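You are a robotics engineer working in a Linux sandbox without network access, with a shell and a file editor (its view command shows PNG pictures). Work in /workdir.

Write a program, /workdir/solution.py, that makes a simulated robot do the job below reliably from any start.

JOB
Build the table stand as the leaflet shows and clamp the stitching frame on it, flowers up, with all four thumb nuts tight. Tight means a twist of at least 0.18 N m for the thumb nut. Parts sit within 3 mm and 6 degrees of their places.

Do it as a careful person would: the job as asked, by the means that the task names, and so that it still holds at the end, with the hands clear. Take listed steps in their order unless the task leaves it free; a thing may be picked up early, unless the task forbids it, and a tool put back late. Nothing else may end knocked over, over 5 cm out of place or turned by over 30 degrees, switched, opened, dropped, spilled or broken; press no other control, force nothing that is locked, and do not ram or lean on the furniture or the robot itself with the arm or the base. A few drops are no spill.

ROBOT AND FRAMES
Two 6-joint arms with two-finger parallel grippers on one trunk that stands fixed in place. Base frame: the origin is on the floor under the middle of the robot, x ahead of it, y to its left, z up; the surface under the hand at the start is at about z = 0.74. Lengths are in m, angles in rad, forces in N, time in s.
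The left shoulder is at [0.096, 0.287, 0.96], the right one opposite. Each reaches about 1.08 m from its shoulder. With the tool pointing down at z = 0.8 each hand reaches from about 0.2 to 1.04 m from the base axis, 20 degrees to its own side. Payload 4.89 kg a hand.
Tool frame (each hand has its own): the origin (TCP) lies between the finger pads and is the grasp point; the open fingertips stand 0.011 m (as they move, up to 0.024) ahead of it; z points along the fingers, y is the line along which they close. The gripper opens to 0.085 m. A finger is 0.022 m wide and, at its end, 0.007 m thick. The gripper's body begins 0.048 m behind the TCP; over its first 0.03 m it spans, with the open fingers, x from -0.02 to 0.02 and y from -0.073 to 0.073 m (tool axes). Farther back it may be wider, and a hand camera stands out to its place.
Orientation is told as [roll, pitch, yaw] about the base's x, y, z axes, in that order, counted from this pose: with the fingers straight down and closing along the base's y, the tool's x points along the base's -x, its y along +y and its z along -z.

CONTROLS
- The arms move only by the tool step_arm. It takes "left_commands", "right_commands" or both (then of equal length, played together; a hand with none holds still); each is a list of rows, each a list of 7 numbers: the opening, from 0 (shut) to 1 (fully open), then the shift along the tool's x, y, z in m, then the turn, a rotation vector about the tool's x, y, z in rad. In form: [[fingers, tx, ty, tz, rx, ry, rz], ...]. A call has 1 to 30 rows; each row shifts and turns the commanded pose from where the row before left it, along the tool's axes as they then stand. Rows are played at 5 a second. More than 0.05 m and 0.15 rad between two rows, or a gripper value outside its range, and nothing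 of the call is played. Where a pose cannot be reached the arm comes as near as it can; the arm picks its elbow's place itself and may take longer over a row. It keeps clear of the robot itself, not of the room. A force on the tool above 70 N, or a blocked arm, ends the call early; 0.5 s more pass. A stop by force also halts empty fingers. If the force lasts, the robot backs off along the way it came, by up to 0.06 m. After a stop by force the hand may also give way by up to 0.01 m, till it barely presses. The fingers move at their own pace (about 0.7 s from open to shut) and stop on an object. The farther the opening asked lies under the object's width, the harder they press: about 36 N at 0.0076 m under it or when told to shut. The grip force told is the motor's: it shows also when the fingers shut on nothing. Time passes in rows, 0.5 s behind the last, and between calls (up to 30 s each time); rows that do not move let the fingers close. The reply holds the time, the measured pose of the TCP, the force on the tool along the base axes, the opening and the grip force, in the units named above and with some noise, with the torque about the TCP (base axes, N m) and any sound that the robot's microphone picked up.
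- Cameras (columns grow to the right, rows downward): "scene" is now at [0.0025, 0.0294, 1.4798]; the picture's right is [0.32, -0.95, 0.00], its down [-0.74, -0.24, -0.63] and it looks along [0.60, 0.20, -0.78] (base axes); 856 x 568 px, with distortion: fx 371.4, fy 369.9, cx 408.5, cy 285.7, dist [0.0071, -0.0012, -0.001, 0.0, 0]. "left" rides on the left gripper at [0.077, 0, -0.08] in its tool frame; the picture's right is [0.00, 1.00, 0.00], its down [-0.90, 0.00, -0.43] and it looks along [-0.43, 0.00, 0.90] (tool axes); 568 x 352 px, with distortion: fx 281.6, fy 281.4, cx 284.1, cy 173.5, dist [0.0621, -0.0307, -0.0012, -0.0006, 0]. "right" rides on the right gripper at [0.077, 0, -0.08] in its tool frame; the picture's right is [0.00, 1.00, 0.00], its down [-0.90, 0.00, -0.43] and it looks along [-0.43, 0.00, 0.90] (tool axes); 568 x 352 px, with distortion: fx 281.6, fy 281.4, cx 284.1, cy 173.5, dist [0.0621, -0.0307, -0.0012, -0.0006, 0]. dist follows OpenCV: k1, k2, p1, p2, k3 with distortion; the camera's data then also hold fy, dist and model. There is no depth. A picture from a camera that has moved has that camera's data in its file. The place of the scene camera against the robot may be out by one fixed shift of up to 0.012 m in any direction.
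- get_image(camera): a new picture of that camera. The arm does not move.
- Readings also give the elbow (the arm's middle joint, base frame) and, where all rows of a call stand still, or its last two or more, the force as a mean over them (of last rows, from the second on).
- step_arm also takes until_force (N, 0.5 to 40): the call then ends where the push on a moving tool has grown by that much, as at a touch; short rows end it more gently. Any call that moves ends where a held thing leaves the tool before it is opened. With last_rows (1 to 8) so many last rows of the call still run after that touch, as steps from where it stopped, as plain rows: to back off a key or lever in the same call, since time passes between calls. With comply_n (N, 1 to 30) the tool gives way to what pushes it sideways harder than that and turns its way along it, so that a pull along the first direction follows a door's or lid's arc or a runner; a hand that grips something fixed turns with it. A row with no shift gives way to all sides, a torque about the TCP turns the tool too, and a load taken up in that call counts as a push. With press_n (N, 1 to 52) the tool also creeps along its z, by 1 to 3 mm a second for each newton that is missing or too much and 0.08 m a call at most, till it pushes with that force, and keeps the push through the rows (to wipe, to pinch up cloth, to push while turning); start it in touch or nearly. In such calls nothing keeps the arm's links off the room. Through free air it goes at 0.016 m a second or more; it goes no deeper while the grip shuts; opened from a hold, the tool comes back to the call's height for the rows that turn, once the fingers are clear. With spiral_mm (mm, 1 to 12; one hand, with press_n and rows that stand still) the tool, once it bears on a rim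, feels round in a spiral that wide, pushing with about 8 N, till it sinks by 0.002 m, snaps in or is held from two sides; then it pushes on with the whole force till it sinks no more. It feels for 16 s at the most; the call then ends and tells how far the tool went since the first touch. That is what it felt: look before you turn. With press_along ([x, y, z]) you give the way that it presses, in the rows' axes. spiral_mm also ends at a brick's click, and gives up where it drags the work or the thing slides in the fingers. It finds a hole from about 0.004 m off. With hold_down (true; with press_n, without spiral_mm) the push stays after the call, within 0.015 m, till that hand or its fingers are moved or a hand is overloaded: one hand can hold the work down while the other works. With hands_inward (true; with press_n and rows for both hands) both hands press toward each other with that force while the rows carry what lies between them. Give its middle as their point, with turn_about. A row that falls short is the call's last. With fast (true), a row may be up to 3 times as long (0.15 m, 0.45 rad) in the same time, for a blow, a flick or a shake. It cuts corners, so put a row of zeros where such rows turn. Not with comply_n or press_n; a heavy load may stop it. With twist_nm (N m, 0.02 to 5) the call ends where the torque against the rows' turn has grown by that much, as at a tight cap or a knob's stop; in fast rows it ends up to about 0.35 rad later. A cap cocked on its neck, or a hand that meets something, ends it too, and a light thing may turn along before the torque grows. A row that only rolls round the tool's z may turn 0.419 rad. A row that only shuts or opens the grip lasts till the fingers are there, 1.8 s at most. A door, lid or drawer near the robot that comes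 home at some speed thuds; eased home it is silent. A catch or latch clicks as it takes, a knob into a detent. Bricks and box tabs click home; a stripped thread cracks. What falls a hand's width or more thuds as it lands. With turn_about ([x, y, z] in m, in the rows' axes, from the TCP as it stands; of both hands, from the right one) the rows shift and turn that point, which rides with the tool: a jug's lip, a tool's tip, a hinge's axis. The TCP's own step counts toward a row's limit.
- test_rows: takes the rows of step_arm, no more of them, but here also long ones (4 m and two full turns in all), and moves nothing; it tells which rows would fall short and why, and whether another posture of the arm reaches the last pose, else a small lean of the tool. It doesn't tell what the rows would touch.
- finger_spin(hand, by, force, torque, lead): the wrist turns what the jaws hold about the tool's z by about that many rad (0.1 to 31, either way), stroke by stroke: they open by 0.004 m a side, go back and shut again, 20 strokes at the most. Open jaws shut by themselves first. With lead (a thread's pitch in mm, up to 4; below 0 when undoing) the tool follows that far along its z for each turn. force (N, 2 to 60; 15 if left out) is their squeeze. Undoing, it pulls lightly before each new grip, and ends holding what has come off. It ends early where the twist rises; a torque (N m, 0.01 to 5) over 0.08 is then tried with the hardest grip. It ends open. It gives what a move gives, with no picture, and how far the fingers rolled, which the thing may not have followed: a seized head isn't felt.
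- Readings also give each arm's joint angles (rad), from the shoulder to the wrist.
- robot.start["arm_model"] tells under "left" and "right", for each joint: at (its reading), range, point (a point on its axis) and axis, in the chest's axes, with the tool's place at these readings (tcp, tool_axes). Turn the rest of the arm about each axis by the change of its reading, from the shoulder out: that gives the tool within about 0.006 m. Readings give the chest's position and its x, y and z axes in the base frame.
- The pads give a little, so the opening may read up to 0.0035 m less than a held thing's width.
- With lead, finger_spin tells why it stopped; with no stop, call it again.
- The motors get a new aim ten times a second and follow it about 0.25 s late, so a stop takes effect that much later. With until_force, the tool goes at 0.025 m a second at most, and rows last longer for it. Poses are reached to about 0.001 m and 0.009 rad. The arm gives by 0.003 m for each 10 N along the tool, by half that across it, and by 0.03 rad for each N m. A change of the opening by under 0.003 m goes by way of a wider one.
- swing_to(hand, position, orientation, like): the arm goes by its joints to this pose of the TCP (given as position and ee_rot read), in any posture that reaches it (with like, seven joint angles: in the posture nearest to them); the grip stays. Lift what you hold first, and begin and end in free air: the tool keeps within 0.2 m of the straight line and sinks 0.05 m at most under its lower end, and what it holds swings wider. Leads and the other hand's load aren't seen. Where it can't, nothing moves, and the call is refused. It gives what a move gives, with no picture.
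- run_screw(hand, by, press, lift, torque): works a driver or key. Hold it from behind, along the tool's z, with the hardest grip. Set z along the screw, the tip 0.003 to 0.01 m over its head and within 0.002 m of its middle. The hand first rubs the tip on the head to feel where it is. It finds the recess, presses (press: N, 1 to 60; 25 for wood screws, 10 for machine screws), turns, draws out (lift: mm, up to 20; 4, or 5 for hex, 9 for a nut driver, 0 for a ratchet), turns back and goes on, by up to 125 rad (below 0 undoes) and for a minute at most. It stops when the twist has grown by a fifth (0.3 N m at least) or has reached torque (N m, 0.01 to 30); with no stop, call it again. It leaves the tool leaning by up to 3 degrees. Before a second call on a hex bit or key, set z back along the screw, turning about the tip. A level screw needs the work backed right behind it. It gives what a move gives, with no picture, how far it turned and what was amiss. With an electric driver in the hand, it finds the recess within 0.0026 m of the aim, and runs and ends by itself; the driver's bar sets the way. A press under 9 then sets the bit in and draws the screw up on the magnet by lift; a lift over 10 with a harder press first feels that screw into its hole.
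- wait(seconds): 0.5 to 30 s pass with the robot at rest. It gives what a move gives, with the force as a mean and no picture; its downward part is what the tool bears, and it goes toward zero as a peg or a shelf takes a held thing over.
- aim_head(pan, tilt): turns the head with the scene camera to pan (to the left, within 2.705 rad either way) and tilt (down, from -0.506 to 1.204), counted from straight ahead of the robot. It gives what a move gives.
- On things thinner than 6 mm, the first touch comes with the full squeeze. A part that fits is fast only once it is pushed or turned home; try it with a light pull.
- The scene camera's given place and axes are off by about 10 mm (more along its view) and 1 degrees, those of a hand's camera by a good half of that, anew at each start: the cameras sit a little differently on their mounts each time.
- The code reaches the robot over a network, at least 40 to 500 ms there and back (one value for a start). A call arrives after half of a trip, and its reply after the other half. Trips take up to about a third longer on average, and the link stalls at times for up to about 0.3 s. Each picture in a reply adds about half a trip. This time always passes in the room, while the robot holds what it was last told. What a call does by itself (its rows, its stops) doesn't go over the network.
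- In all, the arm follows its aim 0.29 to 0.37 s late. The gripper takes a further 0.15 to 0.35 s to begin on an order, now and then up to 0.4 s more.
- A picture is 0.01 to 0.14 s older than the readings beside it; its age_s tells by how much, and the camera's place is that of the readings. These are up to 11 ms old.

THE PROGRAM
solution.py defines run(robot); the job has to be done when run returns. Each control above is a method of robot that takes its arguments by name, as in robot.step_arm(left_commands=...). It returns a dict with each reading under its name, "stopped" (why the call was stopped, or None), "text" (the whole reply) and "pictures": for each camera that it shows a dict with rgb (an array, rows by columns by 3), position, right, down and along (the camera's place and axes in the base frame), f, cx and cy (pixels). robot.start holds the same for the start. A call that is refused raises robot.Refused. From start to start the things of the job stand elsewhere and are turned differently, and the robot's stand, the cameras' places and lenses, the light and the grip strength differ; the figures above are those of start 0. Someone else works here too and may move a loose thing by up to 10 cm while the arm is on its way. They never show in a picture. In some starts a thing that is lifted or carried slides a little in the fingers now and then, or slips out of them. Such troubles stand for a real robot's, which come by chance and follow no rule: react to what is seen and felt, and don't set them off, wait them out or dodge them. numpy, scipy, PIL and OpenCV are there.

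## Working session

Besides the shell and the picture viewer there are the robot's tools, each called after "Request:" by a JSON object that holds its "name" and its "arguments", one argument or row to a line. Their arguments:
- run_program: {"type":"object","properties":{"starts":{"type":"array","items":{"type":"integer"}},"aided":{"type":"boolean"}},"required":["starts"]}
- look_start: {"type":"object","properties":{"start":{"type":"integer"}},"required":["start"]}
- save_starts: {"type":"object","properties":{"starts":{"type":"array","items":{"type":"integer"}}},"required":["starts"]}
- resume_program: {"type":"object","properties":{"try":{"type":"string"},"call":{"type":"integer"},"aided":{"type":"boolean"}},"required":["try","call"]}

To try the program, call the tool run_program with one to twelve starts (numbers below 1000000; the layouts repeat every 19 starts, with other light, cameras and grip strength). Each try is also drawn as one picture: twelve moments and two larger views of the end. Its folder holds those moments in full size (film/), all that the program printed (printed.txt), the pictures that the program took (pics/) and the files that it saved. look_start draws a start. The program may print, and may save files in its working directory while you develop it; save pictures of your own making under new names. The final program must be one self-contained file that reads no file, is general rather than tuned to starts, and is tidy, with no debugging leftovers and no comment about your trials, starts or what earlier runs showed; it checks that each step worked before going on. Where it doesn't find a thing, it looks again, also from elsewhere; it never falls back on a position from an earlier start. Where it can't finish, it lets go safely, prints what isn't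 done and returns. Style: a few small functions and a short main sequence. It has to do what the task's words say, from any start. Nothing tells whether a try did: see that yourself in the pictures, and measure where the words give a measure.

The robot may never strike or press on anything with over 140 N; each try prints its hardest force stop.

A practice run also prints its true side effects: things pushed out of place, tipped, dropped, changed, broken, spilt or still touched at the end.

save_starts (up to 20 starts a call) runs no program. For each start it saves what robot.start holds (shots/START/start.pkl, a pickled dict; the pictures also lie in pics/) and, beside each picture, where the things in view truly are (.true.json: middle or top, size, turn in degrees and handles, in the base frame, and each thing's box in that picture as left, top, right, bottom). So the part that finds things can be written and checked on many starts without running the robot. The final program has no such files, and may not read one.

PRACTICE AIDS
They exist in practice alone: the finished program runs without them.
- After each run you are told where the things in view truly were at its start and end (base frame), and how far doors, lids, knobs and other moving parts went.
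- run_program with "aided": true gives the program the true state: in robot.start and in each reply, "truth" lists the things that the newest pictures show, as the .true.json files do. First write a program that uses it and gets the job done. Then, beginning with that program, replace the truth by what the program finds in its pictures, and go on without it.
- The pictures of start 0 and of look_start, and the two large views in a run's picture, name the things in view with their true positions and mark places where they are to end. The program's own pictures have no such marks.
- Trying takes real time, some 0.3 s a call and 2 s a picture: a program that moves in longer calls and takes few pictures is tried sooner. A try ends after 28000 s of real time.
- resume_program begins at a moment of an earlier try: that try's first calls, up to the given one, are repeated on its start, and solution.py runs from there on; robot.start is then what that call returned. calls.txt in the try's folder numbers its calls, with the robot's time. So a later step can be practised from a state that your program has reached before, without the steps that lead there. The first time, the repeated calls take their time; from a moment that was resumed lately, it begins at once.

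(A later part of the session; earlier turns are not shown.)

```bash
cd /workdir && cat src/b_shapes.py
```

```text
# ---------------------------------------------------------------- shapes

def rect(width, depth):
    return np.array([[-1, -1], [1, -1], [1, 1], [-1, 1]]) * (width / 2, depth / 2)


def disc(diameter, sides=20):
    a = np.arange(sides) * 2 * np.pi / sides
    return np.c_[np.cos(a), np.sin(a)] * diameter / 2


def solid(colour, outline, *rings, at=(0, 0)):
    """A convex outline (mm) drawn through heights, each given as z or as (z, scale)."""
    rings = [ring if isinstance(ring, tuple) else (ring, 1) for ring in rings]
    return colour, np.array([np.c_[outline * s + at, np.full(len(outline), z)] for z, s in rings]) / 1000


def mark(outline, z, at=(0, 0)):
    """The rim of a hole in a top face."""
    return solid(None, outline, z, at=at)[1][0]


class Shape:
    """Convex solids and marks, with points along their edges and inside them."""

    def __init__(self, solids, marks=(), step=0.002, below=np.inf):
        self.solids, self.marks = solids, marks
        self.colours = np.array([colour for colour, _ in solids])
        planes, edges, inner = [], [], []
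        for k, (colour, V) in enumerate(solids):
            W = np.roll(V, -1, 1)
            side = unit(np.cross((W - V)[:-1], V[1:] - V[:-1]))
            cap = np.tile(unit(np.cross(V[0, 1] - V[0, 0], V[0, 2] - V[0, 1])), (1, V.shape[1], 1))
            faces = np.concatenate([-cap, side, cap])
            flat = np.concatenate([faces, -(faces * np.concatenate([V[:1], V])).sum(2, keepdims=True)], 2)
            planes.append(np.r_[flat[0, :1], flat[1:-1].reshape(-1, 4), flat[-1, :1]])
            for edge in ((V, W, faces[:-1], faces[1:]), (V[:-1], V[1:], np.roll(side, 1, 1), side)):
                edge = np.concatenate(edge, 2).reshape(-1, 12)
                edges += [np.c_[edge, np.full(len(edge), k)]] * (colour not in ('flower', 'hole', 'table'))
            ring = V[len(V) // 2:][0, ::max(1, V.shape[1] // 4)]
            inner.append(np.concatenate([ring + (V.mean((0, 1)) - ring) * s for s in (0.3, 0.7)]))
        edges += [np.c_[V, np.roll(V, -1, 0), np.tile([*UP, *UP, -1], (len(V), 1))] for V in marks]
        self.planes, self.first = np.concatenate(planes), np.cumsum([0] + [len(p) for p in planes[:-1]])
        self.inner = np.concatenate(inner)
        self.corners = np.concatenate([V.reshape(-1, 3) for _, V in solids])
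        self.middle = (self.corners.min(0) + self.corners.max(0)) / 2
        self.radius = norm(self.corners - self.middle, axis=1).max()
        self.sample(np.concatenate(edges), step, below)

    def sample(self, edges, step, below):
        lengths = norm(edges[:, 3:6] - edges[:, :3], axis=1)
        counts = np.maximum(1, np.round(lengths / np.where(edges[:, 12] < 0, min(step, 0.003), step))).astype(int)
        share = np.concatenate([(np.arange(n) + 0.5) / n for n in counts])[:, None]
        edges = np.repeat(edges, counts, 0)
        points = edges[:, :3] * (1 - share) + edges[:, 3:6] * share
        own = edges[:, 12:] == np.arange(len(self.solids))
        bare = ((np.where(own, 1, self.gaps(points)).min(1) > 3e-4) | (edges[:, 12] < 0)) & (points[:, 2] < below)
        self.points, edges = points[bare], edges[bare]
        self.tangents, self.faces = unit(edges[:, 3:6] - edges[:, :3]), edges[:, 6:12].reshape(-1, 2, 3)
        self.sharp = (self.faces.prod(1).sum(1) < 0.6) | (edges[:, 12] < 0)
        self.skin = np.r_[self.corners, self.points[::max(1, round(0.006 / step))]]

    def gaps(self, points):
        """How far each point lies outside each solid, at least."""
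        return np.maximum.reduceat(points @ self.planes[:, :3].T + self.planes[:, 3], self.first, 1)

    def entries(self, eye, points):
        """The share of the way from the eye to each point at which each solid is met, else inf."""
        slope = (points - eye) @ self.planes[:, :3].T
        share = -(self.planes[:, :3] @ eye + self.planes[:, 3] + 1e-4) / np.where(slope == 0, 1e-12, slope)
        enter = np.maximum.reduceat(np.where(slope < 0, share, 0), self.first, 1)
        leave = np.minimum.reduceat(np.where(slope < 0, 1, np.minimum(share, 1)), self.first, 1)
        return np.where(enter < leave, enter, np.inf)

    def edges_from(self, eye):
        """Indices of the edge points that show as lines from there."""
        facing = np.einsum('nk,nfk->nf', eye - self.points, self.faces) > 0
        i = np.flatnonzero(np.where(self.sharp, facing.any(1), facing.sum(1) == 1))
        return i[self.entries(eye, self.points[i]).min(1) > 1]

    def colours_from(self, eye):
        """The colour that covers each inner point from there."""
        return self.colours[self.entries(eye, self.inner).argmin(1)]


def joined(members, step=0.006):
    """One shape from (shape, pose) pairs."""
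    return Shape([(colour, carry(T, V)) for shape, T in members for colour, V in shape.solids],
                 [carry(T, V) for shape, T in members for V in shape.marks], step)


BOTH = (-1, 1)
POSTS = [(115 * x, 97 * y) for y in BOTH for x in BOTH]
LEG_HOLES = (-99.75, -33.25, 33.25, 99.75)
ROUND = ('pincushion', 'thumb nut')
LEAFLET_STEP = solid('table', rect(419, 12), 0, 0.3, at=(0, -141))
SHAPES = {
    'board': Shape([solid('wood', rect(290, 290), 0, 22)],
                   [mark(rect(16.5, 16.5), 22, at) for at in POSTS] +
                   [mark(rect(10.4, 10.4), 22, (0, 122)), mark(rect(82, 44), 22, (-40, -112)),
                    mark(disc(10.8, 12), 22, (55, -112))], 0.008),
    'dish': Shape([solid('teal', rect(77, 39), 0, 2.5)] +
                  [solid('teal', rect(77, 2.4), 1.5, 23.8, at=(0, 19.6 * y)) for y in BOTH] +
                  [solid('teal', rect(2.4, 39), 1.5, 23.8, at=(38.4 * x, 0)) for x in BOTH], (), 0.003),
    'pincushion': Shape([solid('wood', disc(9.6, 10), 0, 15), solid('wood', disc(40), 15, 29),
                         solid('red', disc(39.8), 29, 32, (36.3, 0.91), (41.3, 0.72), (43.2, 0.45), (44.3, 0.15))], (), 0.003),
    'leg': Shape([solid('wood', rect(16, 16), 0, 15), solid('wood', rect(23.5, 23.5), 15, 104.6),
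                  solid('any', disc(5.9, 12), 104.6, 147)], (), 0.003),
    'side bar': Shape([solid('wood', rect(38.8, 38), 0, 16, at=(0, 95.1 * y)) for y in BOTH] +
                      [solid('wood', rect(31.2, 152.2), 0, 12, at=(-3.8, 0)), solid('wood', rect(7.6, 151.8), 0, 19.4, at=(15.6, 0))],
                      [mark(disc(7.7, 12), 16, (-4.5, 97 * y)) for y in BOTH], 0.004),
    'frame': Shape([solid('wood', rect(259.4, 16), 0, 14, at=(0, 66.9 * y)) for y in BOTH] +
                   [solid('wood', rect(15.6, 117.8), 0, 14, at=(121.9 * x, 0)) for x in BOTH] +
                   [solid('white', rect(228.2, 117.8), 0, 3), solid('flower', rect(34, 34), 2, 3.5, at=(-76, -18))], (), 0.006),
    'toe clamp': Shape([solid('wood', rect(23.8, 32), 0, 20, at=(0, 7)), solid('wood', rect(23.8, 14), 10.7, 20, at=(0, -16)),
                        solid('hole', rect(4, 4), 19.4, 20.4, at=(0, 11))], [mark(disc(7.6, 12), 20, (0, 11))]),
    'thumb nut': Shape([solid('brass', disc(14, 12), 0, 6), solid('brass', disc(25.8), 6, 14.8, (16, 0.91)),
                        solid('hole', rect(3, 3), 15.4, 16.4)], [mark(disc(6.6, 12), 16)]),
    'chart post': Shape([solid('wood', rect(10, 10), 0, 15), solid('wood', rect(15.6, 15.6), 15, 140),
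                         solid('wood', rect(101.8, 14), 140, 157)], [mark(rect(92, 2.8), 157)], 0.004),
    'card': Shape([solid('any', rect(89.8, 2.1), 0, 65)], (), 0.003),
    'leg rack': Shape([solid('wood', rect(255.6, 55.6), 0, 20.3)], [mark(rect(18.2, 18.2), 20.3, (x, 0)) for x in LEG_HOLES], 0.005),
    'post rack': Shape([solid('wood', rect(256, 51.8), 0, 20)], [mark(rect(12, 12), 20, (-65.25, 0))], 0.005),
    'holder': Shape([solid('wood', rect(56, 44), 0, 20)], [mark(disc(11.7, 12), 20)], 0.003),
    'leaflet': Shape([solid('white', rect(419, 186) - (0, 40), 0, (266, (1, 0.01))), LEAFLET_STEP], (), 0.008),
}
TIPS = {kind: Shape(SHAPES[kind].solids, (), 0.001, z) for kind, z in (('leg', 0.02), ('chart post', 0.02), ('pincushion', 0.014))}
LEAFLET_FOOT = Shape([solid('white', rect(419, 24), 0, 1, at=(0, -121)), LEAFLET_STEP], (), 0.008)
# What stands on the next table and at this one's far end, from this table's right edge.
SURROUNDINGS = Shape([solid('any', rect(2000, 500), 0, z, at=(0, y)) for y, z in ((-340, 115), (1240, 70))], (), 0.1)
RACKS = {'leg rack': [('leg', mm(x, 0, 5)) for x in LEG_HOLES],
         'post rack': [('chart post', mm(-65.25, 0, 5)), ('card', mm(69.75, 0, 8))]}


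def fingertip(width):
    """How far the fingertips stand ahead of the TCP, in metres."""
    return np.sqrt(0.0575 ** 2 - (width / 2 - 0.0055) ** 2) - 0.033


@functools.lru_cache(None)
def gripper(width_mm):
    """The fingers, the body and the camera, in the tool frame."""
    tip, half = 1000 * fingertip(width_mm / 1000), width_mm / 2
    slices = [(-160, 76, 30, 38), (-92, 76, 0, 42), (-88, 40, 0, 72), (-68, 40, 0, 72),
              (tip - 51, 30, half, half + 32), (tip - 38, 24, half, half + 18), (tip - 20, 22, half, half + 12),
              (tip, 22, half, half + 8)]
    solids = [solid('any', disc(115, 14), -160, -83), solid('any', rect(40, 70), -88, -48),
              solid('any', rect(36, 32), -108, -76, at=(84, 0)), solid('any', rect(40, 32), -130, -77, at=(55, 0))]
    for y in BOTH:
        rings = [np.c_[rect(wide, outer - inner) + (0, y * (outer + inner) / 2), np.full(4, z)] / 1000
                 for z, wide, inner, outer in slices[1:]]
        solids += [('any', np.array(pair)) for pair in zip(rings, rings[1:])]
    return Shape(solids, (), 0.012)


class Thing:
    """Something in the room: where it is believed to be, and what it rides on."""

    def __init__(self, kind, T, shape=None, on=None):
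        self.kind, self.shape, self.on = kind, shape or SHAPES[kind], on
        self.move_to(T)

    def move_to(self, T):
        self.T, self.middle = T, T[:3, :3] @ self.shape.middle + T[:3, 3]
        self.skin = carry(T, self.shape.skin)
        self.low, self.high = self.skin.min(0), self.skin.max(0)

    def own(self, points):
        """Points in the thing's own frame."""
        return (points - self.T[:3, 3]) @ self.T[:3, :3]

    def gaps(self, points):
        return self.shape.gaps(self.own(points)).min(1)

    def hides(self, eye, points):
        rays = unit(points - eye)
        near = norm(np.cross(rays, self.middle - eye), axis=1) < self.shape.radius
        if near.any():
            near[near] = self.shape.entries(self.own(eye), self.own(points[near] - 0.002 * rays[near])).min(1) <= 1
        return near

    def overlaps(self, other):
        return self.is_near(other, 0) and (other.gaps(carry(self.T, self.shape.inner)) < 0.0015).mean() > 0.15

    def gap_to(self, other, enough=0.03):
        """About how far the two lie apart, up to `enough`; below zero where they overlap."""
        return other.gap_from(self.skin, self.gap_from(other.skin, enough)) if self.is_near(other, enough) else enough

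    def is_near(self, other, gap):
        return max(*(self.low - other.high), *(other.low - self.high)) < gap

    def gap_from(self, points, enough):
        points = points[((points > self.low - enough) & (points < self.high + enough)).all(1)]
        return min(self.gaps(points).min(), enough) if len(points) else enough
```

```bash
cd /workdir && cat src/c_vision.py
```

```text
# ---------------------------------------------------------------- seeing

COLOURS = ['clear', 'wood', 'brass', 'white', 'teal', 'red', 'table']
BIT = {colour: 1 << k for k, colour in enumerate(COLOURS)} | {'any': 1, 'hole': 1, 'flower': 32}
MOUNT = pose((0.077, 0, -0.08), (0, np.radians(-25.5), 0)) @ mm(yaw=90)


def tint_of(rgb):
    return np.log((rgb[..., ::2] + 4) / (rgb[..., 1:2] + 4))


def camera_pose(picture):
    axes = np.array([picture['right'], picture['down'], picture['along']]).T
    return pose(picture['position'], Rotation.from_matrix(axes).as_rotvec())


class Camera:
    """A hand camera: its lens, the correction found for its mount, and the table's tint in it."""

    def __init__(self, picture):
        self.fix, self.tints = np.eye(4), []
        self.K = np.array([[picture['f'], 0, picture['cx']], [0, picture['fy'], picture['cy']], [0, 0, 1]])
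        self.size = picture['rgb'].shape[1::-1]
        self.unbend = cv2.initUndistortRectifyMap(self.K, np.array(picture['dist'], float), None, self.K, self.size, cv2.CV_32FC2)[0]
        self.inside = ((self.unbend > 3) & (self.unbend < np.subtract(self.size, 4))).all(2)

    def clear_of_hand(self, width, load):
        pixels = np.stack(np.meshgrid(*(np.arange(1.5, n, 4) for n in self.size), 1), -1)
        mount = MOUNT @ self.fix
        rays = carry(mount, pixels.reshape(-1, 3) @ inv(self.K).T)
        hidden = gripper(round(width * 1000)).entries(mount[:3, 3], rays)[:, 4:].min(1) < 1
        if load:
            hidden |= load.hides(mount[:3, 3], rays)
        hidden = cv2.dilate(hidden.reshape(pixels.shape[:2]).astype(np.uint8), np.ones((3, 3)))
        return self.inside & (cv2.resize(hidden, self.size, interpolation=cv2.INTER_NEAREST) == 0)

    def learn_tint(self, view):
        """The table is the greenest of the large surfaces."""
        pixels = view.image[::4, ::4].reshape(-1, 3)
        tint = tint_of(pixels[pixels[:, 1] > 60])
        self.tints.append(np.median(tint[tint[:, 0] <= np.percentile(tint[:, 0], 15)], 0))


class View:
    """One picture of a hand camera. The fingers are masked out, and so is the load if it is given."""

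    def __init__(self, picture, camera, width, load=None):
        self.camera, self.width, self.load, self.told = camera, width, load, camera_pose(picture)
        self.tool = self.told @ inv(MOUNT)
        self.picture = picture  # dev
        image = cv2.remap(picture['rgb'].astype(np.float32), camera.unbend, None, cv2.INTER_CUBIC, borderMode=cv2.BORDER_REPLICATE)
        self.image = np.maximum(cv2.GaussianBlur(image, (0, 0), 0.6), 0)

    @property
    def T(self):
        return self.told @ self.camera.fix

    def labels(self):
        """One bit a pixel for each of COLOURS."""
        red, blue = np.moveaxis(tint_of(self.image) - np.median(self.camera.tints, 0).astype(np.float32), -1, 0)
        glare = self.image[..., :2].max(2) > 240
        kinds = [True, (red > 0.13) & (red < 0.85) & (blue < 0.1) | glare, (blue < -0.3) & (red < 0.6) & (red > -0.05) | glare,
                 (red > -0.03) & (red < 0.3) & (blue > 0.02) | glare, red < -0.15, red > 0.65, (abs(red) < 0.1) & (abs(blue) < 0.16)]
        return sum(np.uint8(1 << k) * kind for k, kind in enumerate(kinds)) * self.camera.clear_of_hand(self.width, self.load)

    def project(self, points):
        T = self.T
        local = (points - T[:3, 3]) @ (T[:3, :3] @ self.camera.K.T)
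        return (local[:, :2] / np.maximum(local[:, 2:], 1e-3)).astype(np.float32)

    def labels_at(self, points, others=()):
        """The labels where these points show; 0 where they are hidden or outside the picture."""
        if not len(points):
            return np.zeros(0, np.uint8)
        labels = cv2.remap(self.labels, self.project(points)[None], None, cv2.INTER_NEAREST)[0]
        eye = self.T[:3, 3]
        for other in others:
            labels[other.hides(eye, points)] = 0
        return labels

    def in_the_way(self, thing, others):
        """Those of the other things that may hide some of this one."""
        others = [other for other in others if other is not thing]
        rays = np.array([t.middle - self.T[:3, 3] for t in [thing, *others]])
        size = np.arcsin(np.minimum(np.array([t.shape.radius for t in [thing, *others]]) / norm(rays, axis=1), 1))
        apart = np.arccos(np.clip(unit(rays) @ unit(rays[0]), -1, 1))
        return list(itertools.compress(others, (apart < size + size[0])[1:]))

    def shown(self, thing, others):
        """Indices of the thing's edge points that should show in this picture."""
        i = thing.shape.edges_from(thing.own(self.T[:3, 3]))
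        return i[self.labels_at(carry(thing.T, thing.shape.points[i]), self.in_the_way(thing, others)) > 0]

    def match(self, thing, i, reach):
        """For these edge points: place, pixels per metre across the edge, offset and strength of the nearest edge."""
        points, along = carry(thing.T, thing.shape.points[i]), thing.shape.tangents[i] @ thing.T[:3, :3].T
        across = unit(np.cross(points - self.T[:3, 3], along))
        pixels = self.project(points)
        step, run = self.project(points + across * 1e-3) - pixels, unit(self.project(points + along * 1e-3) - pixels)
        normal = run[:, ::-1] * np.float32([1, -1])
        offsets = np.arange(-reach - 1, reach + 1.1, 0.5, dtype=np.float32)
        line = pixels[:, None] + offsets[:, None] * normal[:, None]
        a, b, c = (cv2.remap(self.image, line + k * run[:, None], None, cv2.INTER_LINEAR, borderMode=cv2.BORDER_REPLICATE)
                   for k in (-1, 0, 1))
        profile = (a + b + c) / 3
        slope = norm(profile[:, 2:] - profile[:, :-2], axis=2)
        before, here, after, offsets = slope[:, :-2], slope[:, 1:-1], slope[:, 2:], offsets[2:-2]
        peak = (here >= after) & (here > before) & (here > norm(a - c, axis=2)[:, 2:-2])
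        k = np.arange(len(i)), np.argmax(peak * np.sqrt(here) * np.exp(-(offsets / reach) ** 2), 1)
        offset = offsets[k[1]] + 0.25 * (before[k] - after[k]) / np.minimum(before[k] - 2 * here[k] + after[k], -1e-6)
        scale = 1e3 * (step * normal).sum(1, keepdims=True)
        return points, across * scale, np.where(peak[k], offset, 0), peak[k] * np.clip((here[k] - 2) / 10, 0, 1)

    def colours_agree(self, thing, others):
        """For each inner point of the thing that shows, whether it has its colour; holes have to be dark, flowers count more."""
        points, wanted = carry(thing.T, thing.shape.inner), thing.shape.colours_from(thing.own(self.T[:3, 3]))
        labels = self.labels_at(points, [o for o in self.in_the_way(thing, others) if o.gaps(points).min() > 0])
        agree, holes = labels & [BIT[colour] for colour in wanted] > 0, wanted == 'hole'
        if holes.any() and not holes.all():
            light = cv2.remap(self.image, self.project(points)[None], None, cv2.INTER_LINEAR)[0].sum(1)
            agree[holes] = light[holes] < 0.85 * np.median(light[~holes])
        return np.repeat(agree, (labels > 0) * np.where(wanted == 'flower', 4, 1))


FLAT = (0.02, 0.02, 0, 0, 0, 0.3)
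FREE = (0.02, 0.02, 0.004, 0.1, 0.1, 0.3)
LEANING = (0.02, 0.02, 0.01, 0.15, 0.15, 0.3)
LIKELY, SURE = 0.45, 0.68


def fit(thing, views, spread=FLAT, others=(), reaches=(6, 4, 3, 2, 2), frame=None, camera=None):
    """Move the thing till its edges lie on those in the pictures; `spread` says how freely along and about
    the axes of `frame`. With a camera, its correction is found too."""
    frame = pose(thing.middle) if frame is None else frame
    spread = np.r_[spread, np.repeat([0.01, 0.02], 3) * (camera is not None)]
    start, fix, x = inv(frame) @ thing.T, camera and camera.fix, np.zeros(12)
    for n, reach in enumerate(reaches):
        if n % 3 == 0:
            shown = [(view, i) for view in views if len(i := view.shown(thing, others))]
        if not shown:
            break
        rows = []
        for view, i in shown:
            points, across, offset, strength = view.match(thing, i, reach)
            levers = [np.c_[across @ T[:3, :3], np.cross(points - T[:3, 3], across) @ T[:3, :3]] for T in (frame, view.T)]
            rows.append(np.c_[levers[0], -levers[1], offset, strength])
        rows = np.concatenate(rows)
        J, offset, step = rows[:, :12] * spread, rows[:, 12], np.zeros(12)
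        for width in (1.0, 0.6, 0.4, 0.3, 0.25):
            weight = rows[:, 13] / (1 + ((offset - J @ step) / (reach * width)) ** 2)
            step = np.linalg.solve(J.T @ (weight[:, None] * J) + np.eye(12), J.T @ (weight * offset) - x)
        x += step
        thing.move_to(frame @ pose(*np.split((x * spread)[:6], 2)) @ start)
        if camera:
            camera.fix = fix @ pose(*np.split((x * spread)[6:], 2))
    return thing


def likeness(thing, views, others=()):
    """From 0 to 1, how well the pictures show the thing there: its edges, weighed by its colours."""
    edges, colours = [], []
    for view in views:
        i = view.shown(thing, others)
        if len(i):
            _, _, offset, strength = view.match(thing, i, 2)
            edges += list(np.minimum(2 * strength, 1) * np.exp(-(offset / 1.5) ** 2))
            colours += list(view.colours_agree(thing, others))
    return float(sum(edges) / (len(edges) + 6) * (0.2 + 0.8 * (sum(colours) + 0.5) / (len(colours) + 1)))


def best_fit(thing, starts, views, spread, others=(), frame=None, reaches=(10, 6, 4, 3, 2, 2)):
    """The likeness and the pose of the best of the fits from these starting poses."""
    fits = [fit(Thing(thing.kind, T, thing.shape), views, spread, others, reaches, frame) for T in starts]
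    return best((likeness(seen, views, others), seen.T) for seen in fits)


def best_views(thing, views, others, count=5):
    """The nearest of the pictures that show much of the thing."""
    points = carry(thing.T, thing.shape.skin[::max(1, len(thing.shape.skin) // 30)]) + 0.002 * UP
    worth = [(view.labels_at(points, view.in_the_way(thing, others)) > 0).mean() / norm(view.T[:3, 3] - thing.middle)
             for view in views]
    return [views[k] for k in np.argsort(worth)[::-1][:count] if worth[k] > 0.25 * max(worth)]


class Mosaic:
    """Pictures laid over each other on level planes, to look for a shape at every place and turn."""
    CELL, WAYS = 0.002, 8

    def __init__(self, views, low, high):
        self.views, self.low, self.planes = views, np.array(low), {}
        self.size = np.ceil((high - self.low) / self.CELL).astype(int)

    def flatten(self, view, z):
        """The window of cells that a picture shows on a plane, and there its edge directions and labels."""
        T, K = view.T, view.camera.K
        rays = np.c_[rect(*view.camera.size) + K[:2, 2], np.ones(4)] @ (T[:3, :3] @ inv(K)).T
        ends = np.clip(rays[:, :2] / np.maximum(-rays[:, 2:], 1e-3), -1.1, 1.1) * (T[2, 3] - z) + T[:2, 3]
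        low, high = np.clip((np.array([ends.min(0), ends.max(0)]) - self.low) / self.CELL, 0, self.size).astype(int)
        if (high - low).min() < 3:
            return np.s_[:0, :0], 0, 0
        cells = np.c_[[0, self.CELL, 0], [self.CELL, 0, 0], [*self.low + low * self.CELL, z] - T[:3, 3]]
        rgb, labels = (cv2.warpPerspective(image, K @ T[:3, :3].T @ cells, (high - low)[::-1], flags=how | cv2.WARP_INVERSE_MAP)
                       for image, how in ((view.image, cv2.INTER_LINEAR), (view.labels, cv2.INTER_NEAREST)))
        gx, gy = (cv2.Sobel(rgb, -1, *d, scale=1 / 8) for d in ((0, 1), (1, 0)))
        xx, yy, xy = (product @ np.ones(3, np.float32) for product in (gx * gx, gy * gy, gx * gy))
        return np.s_[low[0]:high[0], low[1]:high[1]], np.array([xx - yy, 2 * xy]) / (xx + yy + 60) * (labels > 0), labels

    def plane(self, z):
        """Maps (0 to 255) of edges in each direction and of each colour at this height."""
        if z not in self.planes:
            turns, votes = np.zeros((2, *self.size), np.float32), np.zeros((len(COLOURS), *self.size), np.uint8)
            for view in self.views:
                window, edges, labels = self.flatten(view, z)
                turns[:, *window] += edges
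                for k in range(len(COLOURS)):
                    votes[k][window] += (labels >> k) & 1
            share = 255 / (votes[0] + np.float32(0.3))
            ways, blunt = np.arange(self.WAYS, dtype=np.float32) * 2 * np.pi / self.WAYS, 0.3 * np.hypot(*turns)
            edges = [np.maximum(0, turns[0] * np.cos(a) + turns[1] * np.sin(a) - blunt) / 0.7 for a in ways]
            self.planes[z] = {name: (share * m).astype(np.uint8) for name, m in [*enumerate(edges), *zip(COLOURS, votes)]}
        return self.planes[z]

    def right_edge(self):
        """The y at which the table ends."""
        return self.low[1] + self.CELL * np.argmax((self.plane(TABLE)['table'] > 80).sum(0) > 50)

    def bare_spots(self):
        """The middles of the widest bare places of the table."""
        room, spots = cv2.distanceTransform((self.plane(TABLE)['table'] > 80).astype(np.uint8), cv2.DIST_L2, 5) * self.CELL, []
        while room.max() > 0.03:
            peak = np.unravel_index(room.argmax(), room.shape)
            spots.append(self.low + np.multiply(peak, self.CELL))
            cv2.circle(room, (int(peak[1]), int(peak[0])), 45, 0, -1)
        return spots

    def can_lie(self, thing, others):
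        """Whether the thing is clear of the others, and borne by one of them or by this table rather than the next one."""
        low, high = np.maximum((np.array([thing.low[:2] - 0.04, thing.high[:2] + 0.04]) - self.low) / self.CELL, 0).astype(int)
        table = self.plane(TABLE)['table'][low[0]:high[0], low[1]:high[1]] > 80
        under = thing.skin[thing.skin[:, 2] < thing.low[2] + 0.004] - 0.006 * UP
        borne = thing.low[2] < TABLE + 0.012 and table.sum() > 50 or any(other.gap_from(under, 0.01) < 0.003 for other in others)
        return borne and thing.low[2] > TABLE - 0.008 and not any(thing.overlaps(other) for other in others)

    def guesses(self, shape, rest, others=(), turns=2 * np.pi, slack=0):
        """Poses of the shape, resting as given and clear of the other things, the likeliest first."""
        above = Thing('', rest, shape).own(rest[:3, 3] + (1e-4, 2e-4, 50))
        i = shape.edges_from(above)
        i, colours = i[np.unique(np.linspace(0, len(i) - 1, 90).astype(int))], shape.colours_from(above)
        inner = np.isin(colours, COLOURS)
        points, along = carry(rest, np.r_[shape.points[i], shape.inner[inner]]), shape.tangents[i] @ rest[:3, :3].T
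        heights, reach = np.round(points[:, 2] / 0.006) * 0.006, norm(points[:, :2], axis=1).max()
        stride = 1 + (reach > 0.06)
        cell, best = stride * self.CELL, np.zeros(self.size // stride, np.float32)
        pad, turn = int(reach / cell) + 2, np.zeros_like(best)

        @functools.lru_cache(None)
        def layer(z, name):
            grown = cv2.dilate(self.plane(z)[name], np.ones((2 * (stride + slack) - 1,) * 2))
            return np.pad(grown[::stride, ::stride], pad).astype(np.uint16)

        def mean(cells, heights, names):
            total = np.zeros(best.shape, np.uint16)
            for (x, y), z, name in zip(cells, heights, names):
                total += layer(z, name)[x:x + best.shape[0], y:y + best.shape[1]]
            return total * np.float32(1 / 255 / max(len(names), 1))

        for yaw in np.arange(0, turns, 1.5 * cell / reach):
            cells = np.round(carry(pose(turn=UP * yaw), points)[:, :2] / cell).astype(int) + pad
            ways = np.round((np.arctan2(along[:, 1], along[:, 0]) + yaw + np.pi / 2) * self.WAYS / np.pi).astype(int) % self.WAYS
            score = mean(cells, heights, ways)
            for colour in set(colours[inner]):
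                k = len(i) + np.flatnonzero(colours[inner] == colour)
                score *= 0.1 + np.minimum(1.6 * mean(cells[k], heights[k], [colour] * len(k)), 1)
            turn[score > best] = yaw
            best = np.maximum(best, score)
        peaks = np.argwhere((best == cv2.dilate(best, np.ones((7, 7)))) & (best > 0.03))
        peaks = peaks[np.argsort(-best[*peaks.T])[:300]]
        things = (Thing('', pose((*self.low + peak * cell, 0), UP * turn[*peak]) @ rest, shape) for peak in peaks)
        return (thing.T for thing in things if self.can_lie(thing, others))

    def search(self, model, outline, rests, others, count, least, leaning=False):
        """Fits of the model to the pictures, with their likeness, till `count` good ones are among them.
        The outline of an upturned dish fits an upright one too, so it counts for less."""
        spins = [model.kind in ROUND and lean_of(rest) < 0.1 for rest in rests]
        guesses = [self.guesses(outline, rest, others, 1e-3 if spin else 2 * np.pi) for rest, spin in zip(rests, spins)]
        spread, reaches = LEANING if leaning else FLAT, (12, 8, 6, 4, 3, 2)[1 if leaning else 3 * (outline is model.shape):]
        found = []
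        for rank in range(2 if leaning else count + 2 + (count + 8) // len(rests)):
            for T, spin in zip((next(guess, None) for guess in guesses), spins):
                if T is not None:
                    middle = pose(Thing('', T, outline).middle)
                    views = best_views(Thing('', T, model.shape), self.views, others, 5 - leaning)
                    for half_turn in (0, np.pi)[:2 - spin]:
                        thing = Thing(model.kind, middle @ pose(turn=UP * half_turn) @ inv(middle) @ T, model.shape)
                        fit(thing, views, spread, others, reaches)
                        doubt = 0.06 * leaning + 0.2 * (thing.kind == 'dish' and thing.T[2, 2] < -0.5)
                        if not leaning or self.can_lie(thing, others):
                            found.append((likeness(thing, views, others) / (1 + doubt), thing))
            if rank > count - 2 * leaning and len(distinct(found, min(least + 0.12, SURE))) >= count:
                break
        log('  search', model.kind, len(rests), rank, [(round(s, 2), pp(t.T, 0)) for s, t in distinct(found, 0.3)[:count + 1]])
        return found


def distinct(found, least):
    """Of fits with their likeness, the good ones that do not overlap a better one, the best first."""
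    kept = []
    for score, thing in sorted(found, key=lambda pair: -pair[0]):
        if score > least and not any(thing.overlaps(other) for _, other in kept):
            kept.append((score, thing))
    return kept
```

```bash
cd /workdir && for n in 402 403; do echo "#### $n"; grep -v 'mount \[\|miss\|review\|travel\| pic \|====\|recall' runs/027_start$n/log.txt | awk '/DROP/{f=1} f' | grep -v 'peck\|lower\|borne\|gripped\|slide\|tip\|seat' | cut -c1-190 | head -60; done
```

```text
#### 402
DROP leg [731.1, 128.6, 918.9, -179.9, -0.2, -127.8]
SETBACK dev drop
  search leg 4 2 [(0.71, [771.0, 134.0, 772.0, 90.0, 0.0, -135.0])]
leg [115.0, 97.0, 7.0, 0.0, 0.0, 0.0] True 0.0 left [705.0, 16.9, 743.6, 0.0, 0.0, -88.7] [0.0, -0.0, 103.1, 180.0, 0.0, 0.0] 0.042 
  seen 0.71 [-0.5, -0.5, 0.0, 0.0, 0.0, 3.2]
  stand 0.84 121 [-0.15, -0.11, 0.0, 0.0, 0.0, 0.08]
  in hand 0.63 [0.0, 0.2, 0.0, -0.0, 0.0, 0.0] of 0.63
   stopped stopped in row 17 (left hand): the force on the tool changed by as much as was asked; the commanded  [-0.4  0.5  0.6] [770.5, 190.4, 868.8, -179.7, -0.3, 176.9] 0.024
  stand 0.83 123 [0.01, -0.28, 0.0, 0.0, 0.0, 0.01]
  in hand 0.7 [-0.6, 0.2, 0.0, -0.0, 0.0, 0.0] of 0.7
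   stopped stopped in row 21 (left hand): the force on the tool changed by as much as was asked; the commanded  [ 0.8 -0.9 -0.9] [769.2, 187.7, 867.5, -180.0, -0.2, 176.9] 0.024
  placed leg 0.7 [-0.2, -0.5, 0.0, 0.0, 0.0, 1.1] of 0.7 0.75
leg [-115.0, 97.0, 7.0, 0.0, 0.0, 0.0] True 0.0 left [707.0, -49.7, 743.6, 0.0, 0.0, -89.8] [0.0, -0.0, 103.1, 180.0, 0.0, 0.0] 0.042 
  seen 0.74 [-0.8, -0.5, 0.0, 0.0, 0.0, 3.8]
  stand 0.87 101 [-0.05, 0.27, 0.0, 0.0, 0.0, -0.04]
  in hand 0.67 [-0.3, 0.1, 0.0, -0.1, 0.0, 0.0] of 0.67
   stopped stopped in row 22 (left hand): the force on the tool changed by as much as was asked; the commanded  [0.7 0.3 0.3] [784.7, 416.8, 861.0, -179.9, 0.1, 176.8] 0.024
   stopped stopped in row 6 (left hand): the force on the tool changed by as much as was asked; the commanded p [ 1.  -0.1  1. ] [783.4, 415.7, 847.5, 180.0, 0.2, 176.8] 0.024
  placed leg 0.75 [-0.1, -0.1, 0.0, 0.0, 0.0, 0.4] of 0.75 0.77
leg [115.0, -97.0, 7.0, 0.0, 0.0, 0.0] True 0.08 left [710.4, -116.0, 743.6, 0.0, 0.0, -82.0] [0.0, 0.0, 103.1, 180.0, 0.0, 90.0] 0.042 
  seen 0.72 [0.4, -3.1, 0.0, 0.0, 0.0, -4.5]
  seen 0.74 [-0.1, 0.4, 0.0, 0.0, 0.0, -0.1]
DROP leg [648.6, 26.7, 920.1, 180.0, -0.3, 82.6]
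SETBACK dev drop
  search leg 4 2 [(0.71, [648.0, -7.0, 750.0, 90.0, 0.0, -167.0]), (0.34, [820.0, -22.0, 772.0, 90.0, 0.0, 2.0])]
leg [115.0, -97.0, 7.0, 0.0, 0.0, 0.0] True 1.59 left [770.7, 134.2, 772.3, 90.0, 0.0, -135.2] [76.2, 0.0, 73.9, -125.0, 0.0, 90.0] 0.042 
  seen 0.75 [0.4, 0.0, -0.3, 0.0, -0.2, -0.0]
  stand 0.0 0 [0.0, 0.0, 0.0, 0.0, 0.0, 0.0]
  search board 1 2 [(0.71, [680.0, 307.0, 739.0, 0.0, 0.0, -93.0])]
  stand 0.0 0 [0.0, 0.0, 0.0, 0.0, 0.0, -0.0]
  search board 1 2 [(0.74, [680.0, 306.0, 739.0, 0.0, 0.0, -93.0])]
  stand 0.0 0 [0.0, 0.0, 0.0, 0.0, 0.0, 0.0]
  search board 1 2 [(0.74, [680.0, 306.0, 739.0, 0.0, 0.0, -93.0])]
  stand 0.0 0 [-0.0, 0.0, 0.0, 0.0, 0.0, -0.0]
  search board 1 2 [(0.71, [680.0, 306.0, 739.0, 0.0, 0.0, -93.0])]
SETBACK the leg cannot be lined up
TRUTH 201 {'name': 'stand leg', 'centre': [0.565, 0.079, 0.94], 'size': [0.024, 0.024, 0.148], 'yaw': -98.0, 'tilt': 60, 'foot_top_z': [0.892, 0.988]}
  in hand 0.66 [-2.5, 0.2, -0.0, -0.0, 0.0, 0.1] of 0.66
leg [115.0, -97.0, 7.0, 0.0, 0.0, 0.0] True 1.59 left [770.6, 133.7, 772.3, 90.0, 0.0, -135.4] [76.2, 0.0, 73.9, -125.0, 0.0, 90.0] 0.042 
  seen 0.76 [0.4, 0.0, -1.6, -0.0, 0.2, 0.0]
  stand 0.0 0 [-0.0, 0.0, 0.0, 0.0, 0.0, -0.0]
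  search board 1 2 [(0.71, [680.0, 307.0, 739.0, 0.0, 0.0, -93.0])]
  stand 0.0 0 [0.0, 0.0, 0.0, 0.0, 0.0, -0.0]
  search board 1 2 [(0.72, [680.0, 306.0, 739.0, 0.0, 0.0, -93.0])]
  stand 0.0 0 [0.0, 0.0, 0.0, 0.0, 0.0, 0.0]
  search board 1 2 [(0.74, [680.0, 307.0, 739.0, 0.0, 0.0, -93.0])]
  stand 0.0 0 [0.0, 0.0, 0.0, 0.0, 0.0, -0.0]
  search board 1 2 [(0.75, [680.0, 307.0, 739.0, 0.0, 0.0, -93.0])]
SETBACK the leg cannot be lined up
TRUTH 199 {'name': 'stand leg', 'centre': [0.565, 0.087, 0.937], 'size': [0.024, 0.024, 0.148], 'yaw': -98.0, 'tilt': 56, 'foot_top_z': [0.886, 0.988]}
  in hand 0.5 [-3.3, 0.1, 0.0, -0.0, 0.0, 0.0] of 0.5
leg [115.0, -97.0, 7.0, 0.0, 0.0, 0.0] True 1.59 left [771.5, 132.2, 772.3, 90.0, 0.0, -135.2] [76.2, 0.0, 73.9, -125.0, 0.0, 90.0] 0.042 
  seen 0.74 [-2.0, 0.0, -5.4, -0.0, 0.0, 0.0]
  seen 0.76 [-0.2, 0.0, -0.3, -0.0, 0.1, 0.0]
  stand 0.0 0 [0.0, 0.0, 0.0, 0.0, 0.0, 0.0]
  search board 1 2 [(0.73, [680.0, 306.0, 739.0, 0.0, 0.0, -93.0])]
  stand 0.0 0 [0.0, 0.0, 0.0, 0.0, 0.0, 0.0]
  search board 1 2 [(0.73, [680.0, 307.0, 739.0, 0.0, 0.0, -93.0])]
  stand 0.0 0 [0.0, -0.0, 0.0, 0.0, 0.0, -0.0]
  search board 1 2 [(0.74, [680.0, 307.0, 739.0, 0.0, 0.0, -93.0])]
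#### 403
DROP leg [650.5, -18.6, 1035.1, -180.0, 0.1, -107.9]
SETBACK dev drop
  search leg 4 4 [(0.63, [646.0, -88.0, 773.0, 90.0, 0.0, 87.0]), (0.32, [720.0, -204.0, 773.0, 90.0, -0.0, -171.0])]
  search leg 4 4 [(0.47, [450.0, 439.0, 773.0, 90.0, 0.0, 177.0]), (0.44, [971.0, -291.0, 739.0, 0.0, 0.0, -179.0])]
  search leg 4 4 [(0.47, [450.0, 439.0, 773.0, 90.0, 0.0, 177.0]), (0.44, [971.0, -291.0, 739.0, 0.0, 0.0, -179.0])]
  search leg 52 1 [(0.66, [647.0, -88.0, 771.0, 90.0, 0.0, 87.0]), (0.4, [716.0, -104.0, 773.0, 87.0, -2.0, 3.0])]
leg [-115.0, 97.0, 7.0, 0.0, 0.0, 0.0] True 0.0 left [650.5, -21.6, 743.9, 0.0, 0.0, -94.0] [0.0, 0.0, 103.1, 180.0, 0.0, 90.0] 0.042 
  seen 0.75 [-0.1, -0.4, 0.0, 0.0, 0.0, -0.8]
   TEXT step_arm ['heard: thud']
DROP leg [664.6, 102.2, 1036.1, 179.9, 0.1, 61.4]
SETBACK dev drop
  search leg 4 2 [(0.79, [655.0, 76.0, 773.0, 90.0, -0.0, -133.0])]
leg [-115.0, 97.0, 7.0, 0.0, 0.0, 0.0] True 0.19 left [633.3, -220.1, 743.9, 0.0, 0.0, -96.8] [-9.7, 0.0, 103.4, 174.0, 0.0, 90.0] 0.042 
  seen 0.75 [0.8, 0.2, 0.0, 0.0, 0.0, 2.6]
  stand 0.9 117 [0.37, 0.24, 0.0, 0.0, 0.0, -0.06]
  in hand 0.72 [0.2, -0.2, 0.0, -0.2, -0.0, -0.0] of 0.72
   stopped stopped in row 20 (left hand): the force on the tool changed by as much as was asked; the commanded  [-0.3  0.6 -0.9] [692.8, 328.7, 865.2, -179.8, -5.9, 179.5] 0.0242
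  placed leg 0.82 [0.2, -0.0, 0.0, 0.0, 0.0, -0.4] of 0.82 0.81
leg [115.0, -97.0, 7.0, 0.0, 0.0, 0.0] True 1.59 left [655.4, 76.1, 772.7, 90.0, -0.0, -132.7] [76.2, 0.0, 73.9, -125.0, 0.0, 90.0] 0.042 
  seen 0.8 [-0.1, 0.0, -0.5, -0.0, -0.0, -0.0]
  stand 0.0 0 [0.0, 0.0, 0.0, 0.0, 0.0, 0.0]
  search board 1 2 [(0.78, [593.0, 211.0, 739.0, 0.0, 0.0, -91.0])]
  stand 0.0 0 [0.0, 0.0, 0.0, 0.0, 0.0, 0.0]
  search board 1 2 [(0.8, [593.0, 211.0, 739.0, 0.0, 0.0, -91.0])]
  stand 0.0 0 [0.0, 0.0, 0.0, 0.0, 0.0, 0.0]
  search board 1 2 [(0.78, [593.0, 211.0, 739.0, 0.0, 0.0, -91.0])]
  stand 0.0 0 [0.0, 0.0, 0.0, 0.0, 0.0, 0.0]
  search board 1 2 [(0.79, [593.0, 211.0, 739.0, 0.0, 0.0, -91.0])]
SETBACK the leg cannot be lined up
TRUTH 287 {'name': 'stand leg', 'centre': [0.45, -0.007, 0.942], 'size': [0.024, 0.024, 0.148], 'yaw': -112.0, 'tilt': 63, 'foot_top_z': [0.898, 0.985]}
  in hand 0.79 [-0.1, -0.1, -0.0, -0.0, 0.0, 0.1] of 0.79
   stopped stopped in row 4 (left hand): the force on the tool changed by as much as was asked; the commanded p [ 0.6 -0.5  0.5] [578.3, 147.1, 789.9, 179.7, -34.8, -42.3] 0.0242
leg [115.0, -97.0, 7.0, 0.0, 0.0, 0.0] True 1.59 left [655.8, 75.8, 772.7, 90.0, -0.0, -132.7] [76.2, 0.0, 73.9, -125.0, 0.0, 90.0] 0.042 
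  seen 0.82 [-0.8, 0.0, -0.9, 0.0, 0.4, 0.0]
  stand 0.0 0 [0.0, -0.0, 0.0, 0.0, 0.0, -0.0]
  search board 1 2 [(0.79, [593.0, 211.0, 739.0, 0.0, 0.0, -91.0])]
  stand 0.0 0 [-0.0, 0.0, 0.0, 0.0, 0.0, -0.0]
  search board 1 2 [(0.77, [593.0, 211.0, 739.0, 0.0, 0.0, -91.0])]
  stand 0.0 0 [0.0, 0.0, 0.0, 0.0, 0.0, 0.0]
  search board 1 2 [(0.8, [593.0, 211.0, 739.0, 0.0, 0.0, -91.0])]
  stand 0.0 0 [0.0, 0.0, 0.0, 0.0, 0.0, -0.0]
  search board 1 2 [(0.79, [593.0, 211.0, 739.0, 0.0, 0.0, -91.0])]
SETBACK the leg cannot be lined up
TRUTH 285 {'name': 'stand leg', 'centre': [0.452, -0.006, 0.942], 'size': [0.024, 0.024, 0.148], 'yaw': -111.0, 'tilt': 63, 'foot_top_z': [0.898, 0.986]}
  in hand 0.78 [-0.5, -0.1, 0.0, -0.0, 0.0, 0.1] of 0.78
   stopped stopped in row 2 (left hand): the force on the tool changed by as much as was asked; the commanded p [ 0.3 -0.2 -0.1] [579.8, 145.6, 790.3, 179.9, -35.1, -42.2] 0.0237
leg [115.0, -97.0, 7.0, 0.0, 0.0, 0.0] True 1.59 left [656.9, 75.8, 772.7, 90.0, -0.0, -132.3] [76.2, 0.0, 73.9, -125.0, 0.0, 90.0] 0.042 
  seen 0.82 [-0.6, -0.0, -0.7, 0.0, 0.2, 0.0]
  stand 0.0 0 [0.0, 0.0, 0.0, 0.0, 0.0, 0.0]
  search board 1 2 [(0.79, [593.0, 211.0, 739.0, 0.0, 0.0, -91.0])]
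  stand 0.0 0 [0.0, 0.0, 0.0, 0.0, 0.0, 0.0]
  search board 1 2 [(0.78, [593.0, 211.0, 739.0, 0.0, 0.0, -91.0])]
  stand 0.0 0 [0.0, 0.0, 0.0, 0.0, 0.0, 0.0]
  search board 1 2 [(0.77, [593.0, 211.0, 739.0, 0.0, 0.0, -91.0])]
  stand 0.0 0 [0.0, 0.0, 0.0, 0.0, 0.0, 0.0]
  search board 1 2 [(0.78, [593.0, 211.0, 739.0, 0.0, 0.0, -91.0])]
SETBACK the leg cannot be lined up
TRUTH 283 {'name': 'stand leg', 'centre': [0.454, -0.006, 0.942], 'size': [0.024, 0.024, 0.148], 'yaw': -111.0, 'tilt': 63, 'foot_top_z': [0.898, 0.986]}
  in hand 0.79 [-0.4, -0.1, 0.0, -0.0, 0.0, 0.1] of 0.79
leg [115.0, -97.0, 7.0, 0.0, 0.0, 0.0] True 1.59 left [657.9, 75.8, 772.7, 90.0, -0.0, -132.1] [76.2, 0.0, 73.9, -125.0, 0.0, 90.0] 0.042 
```

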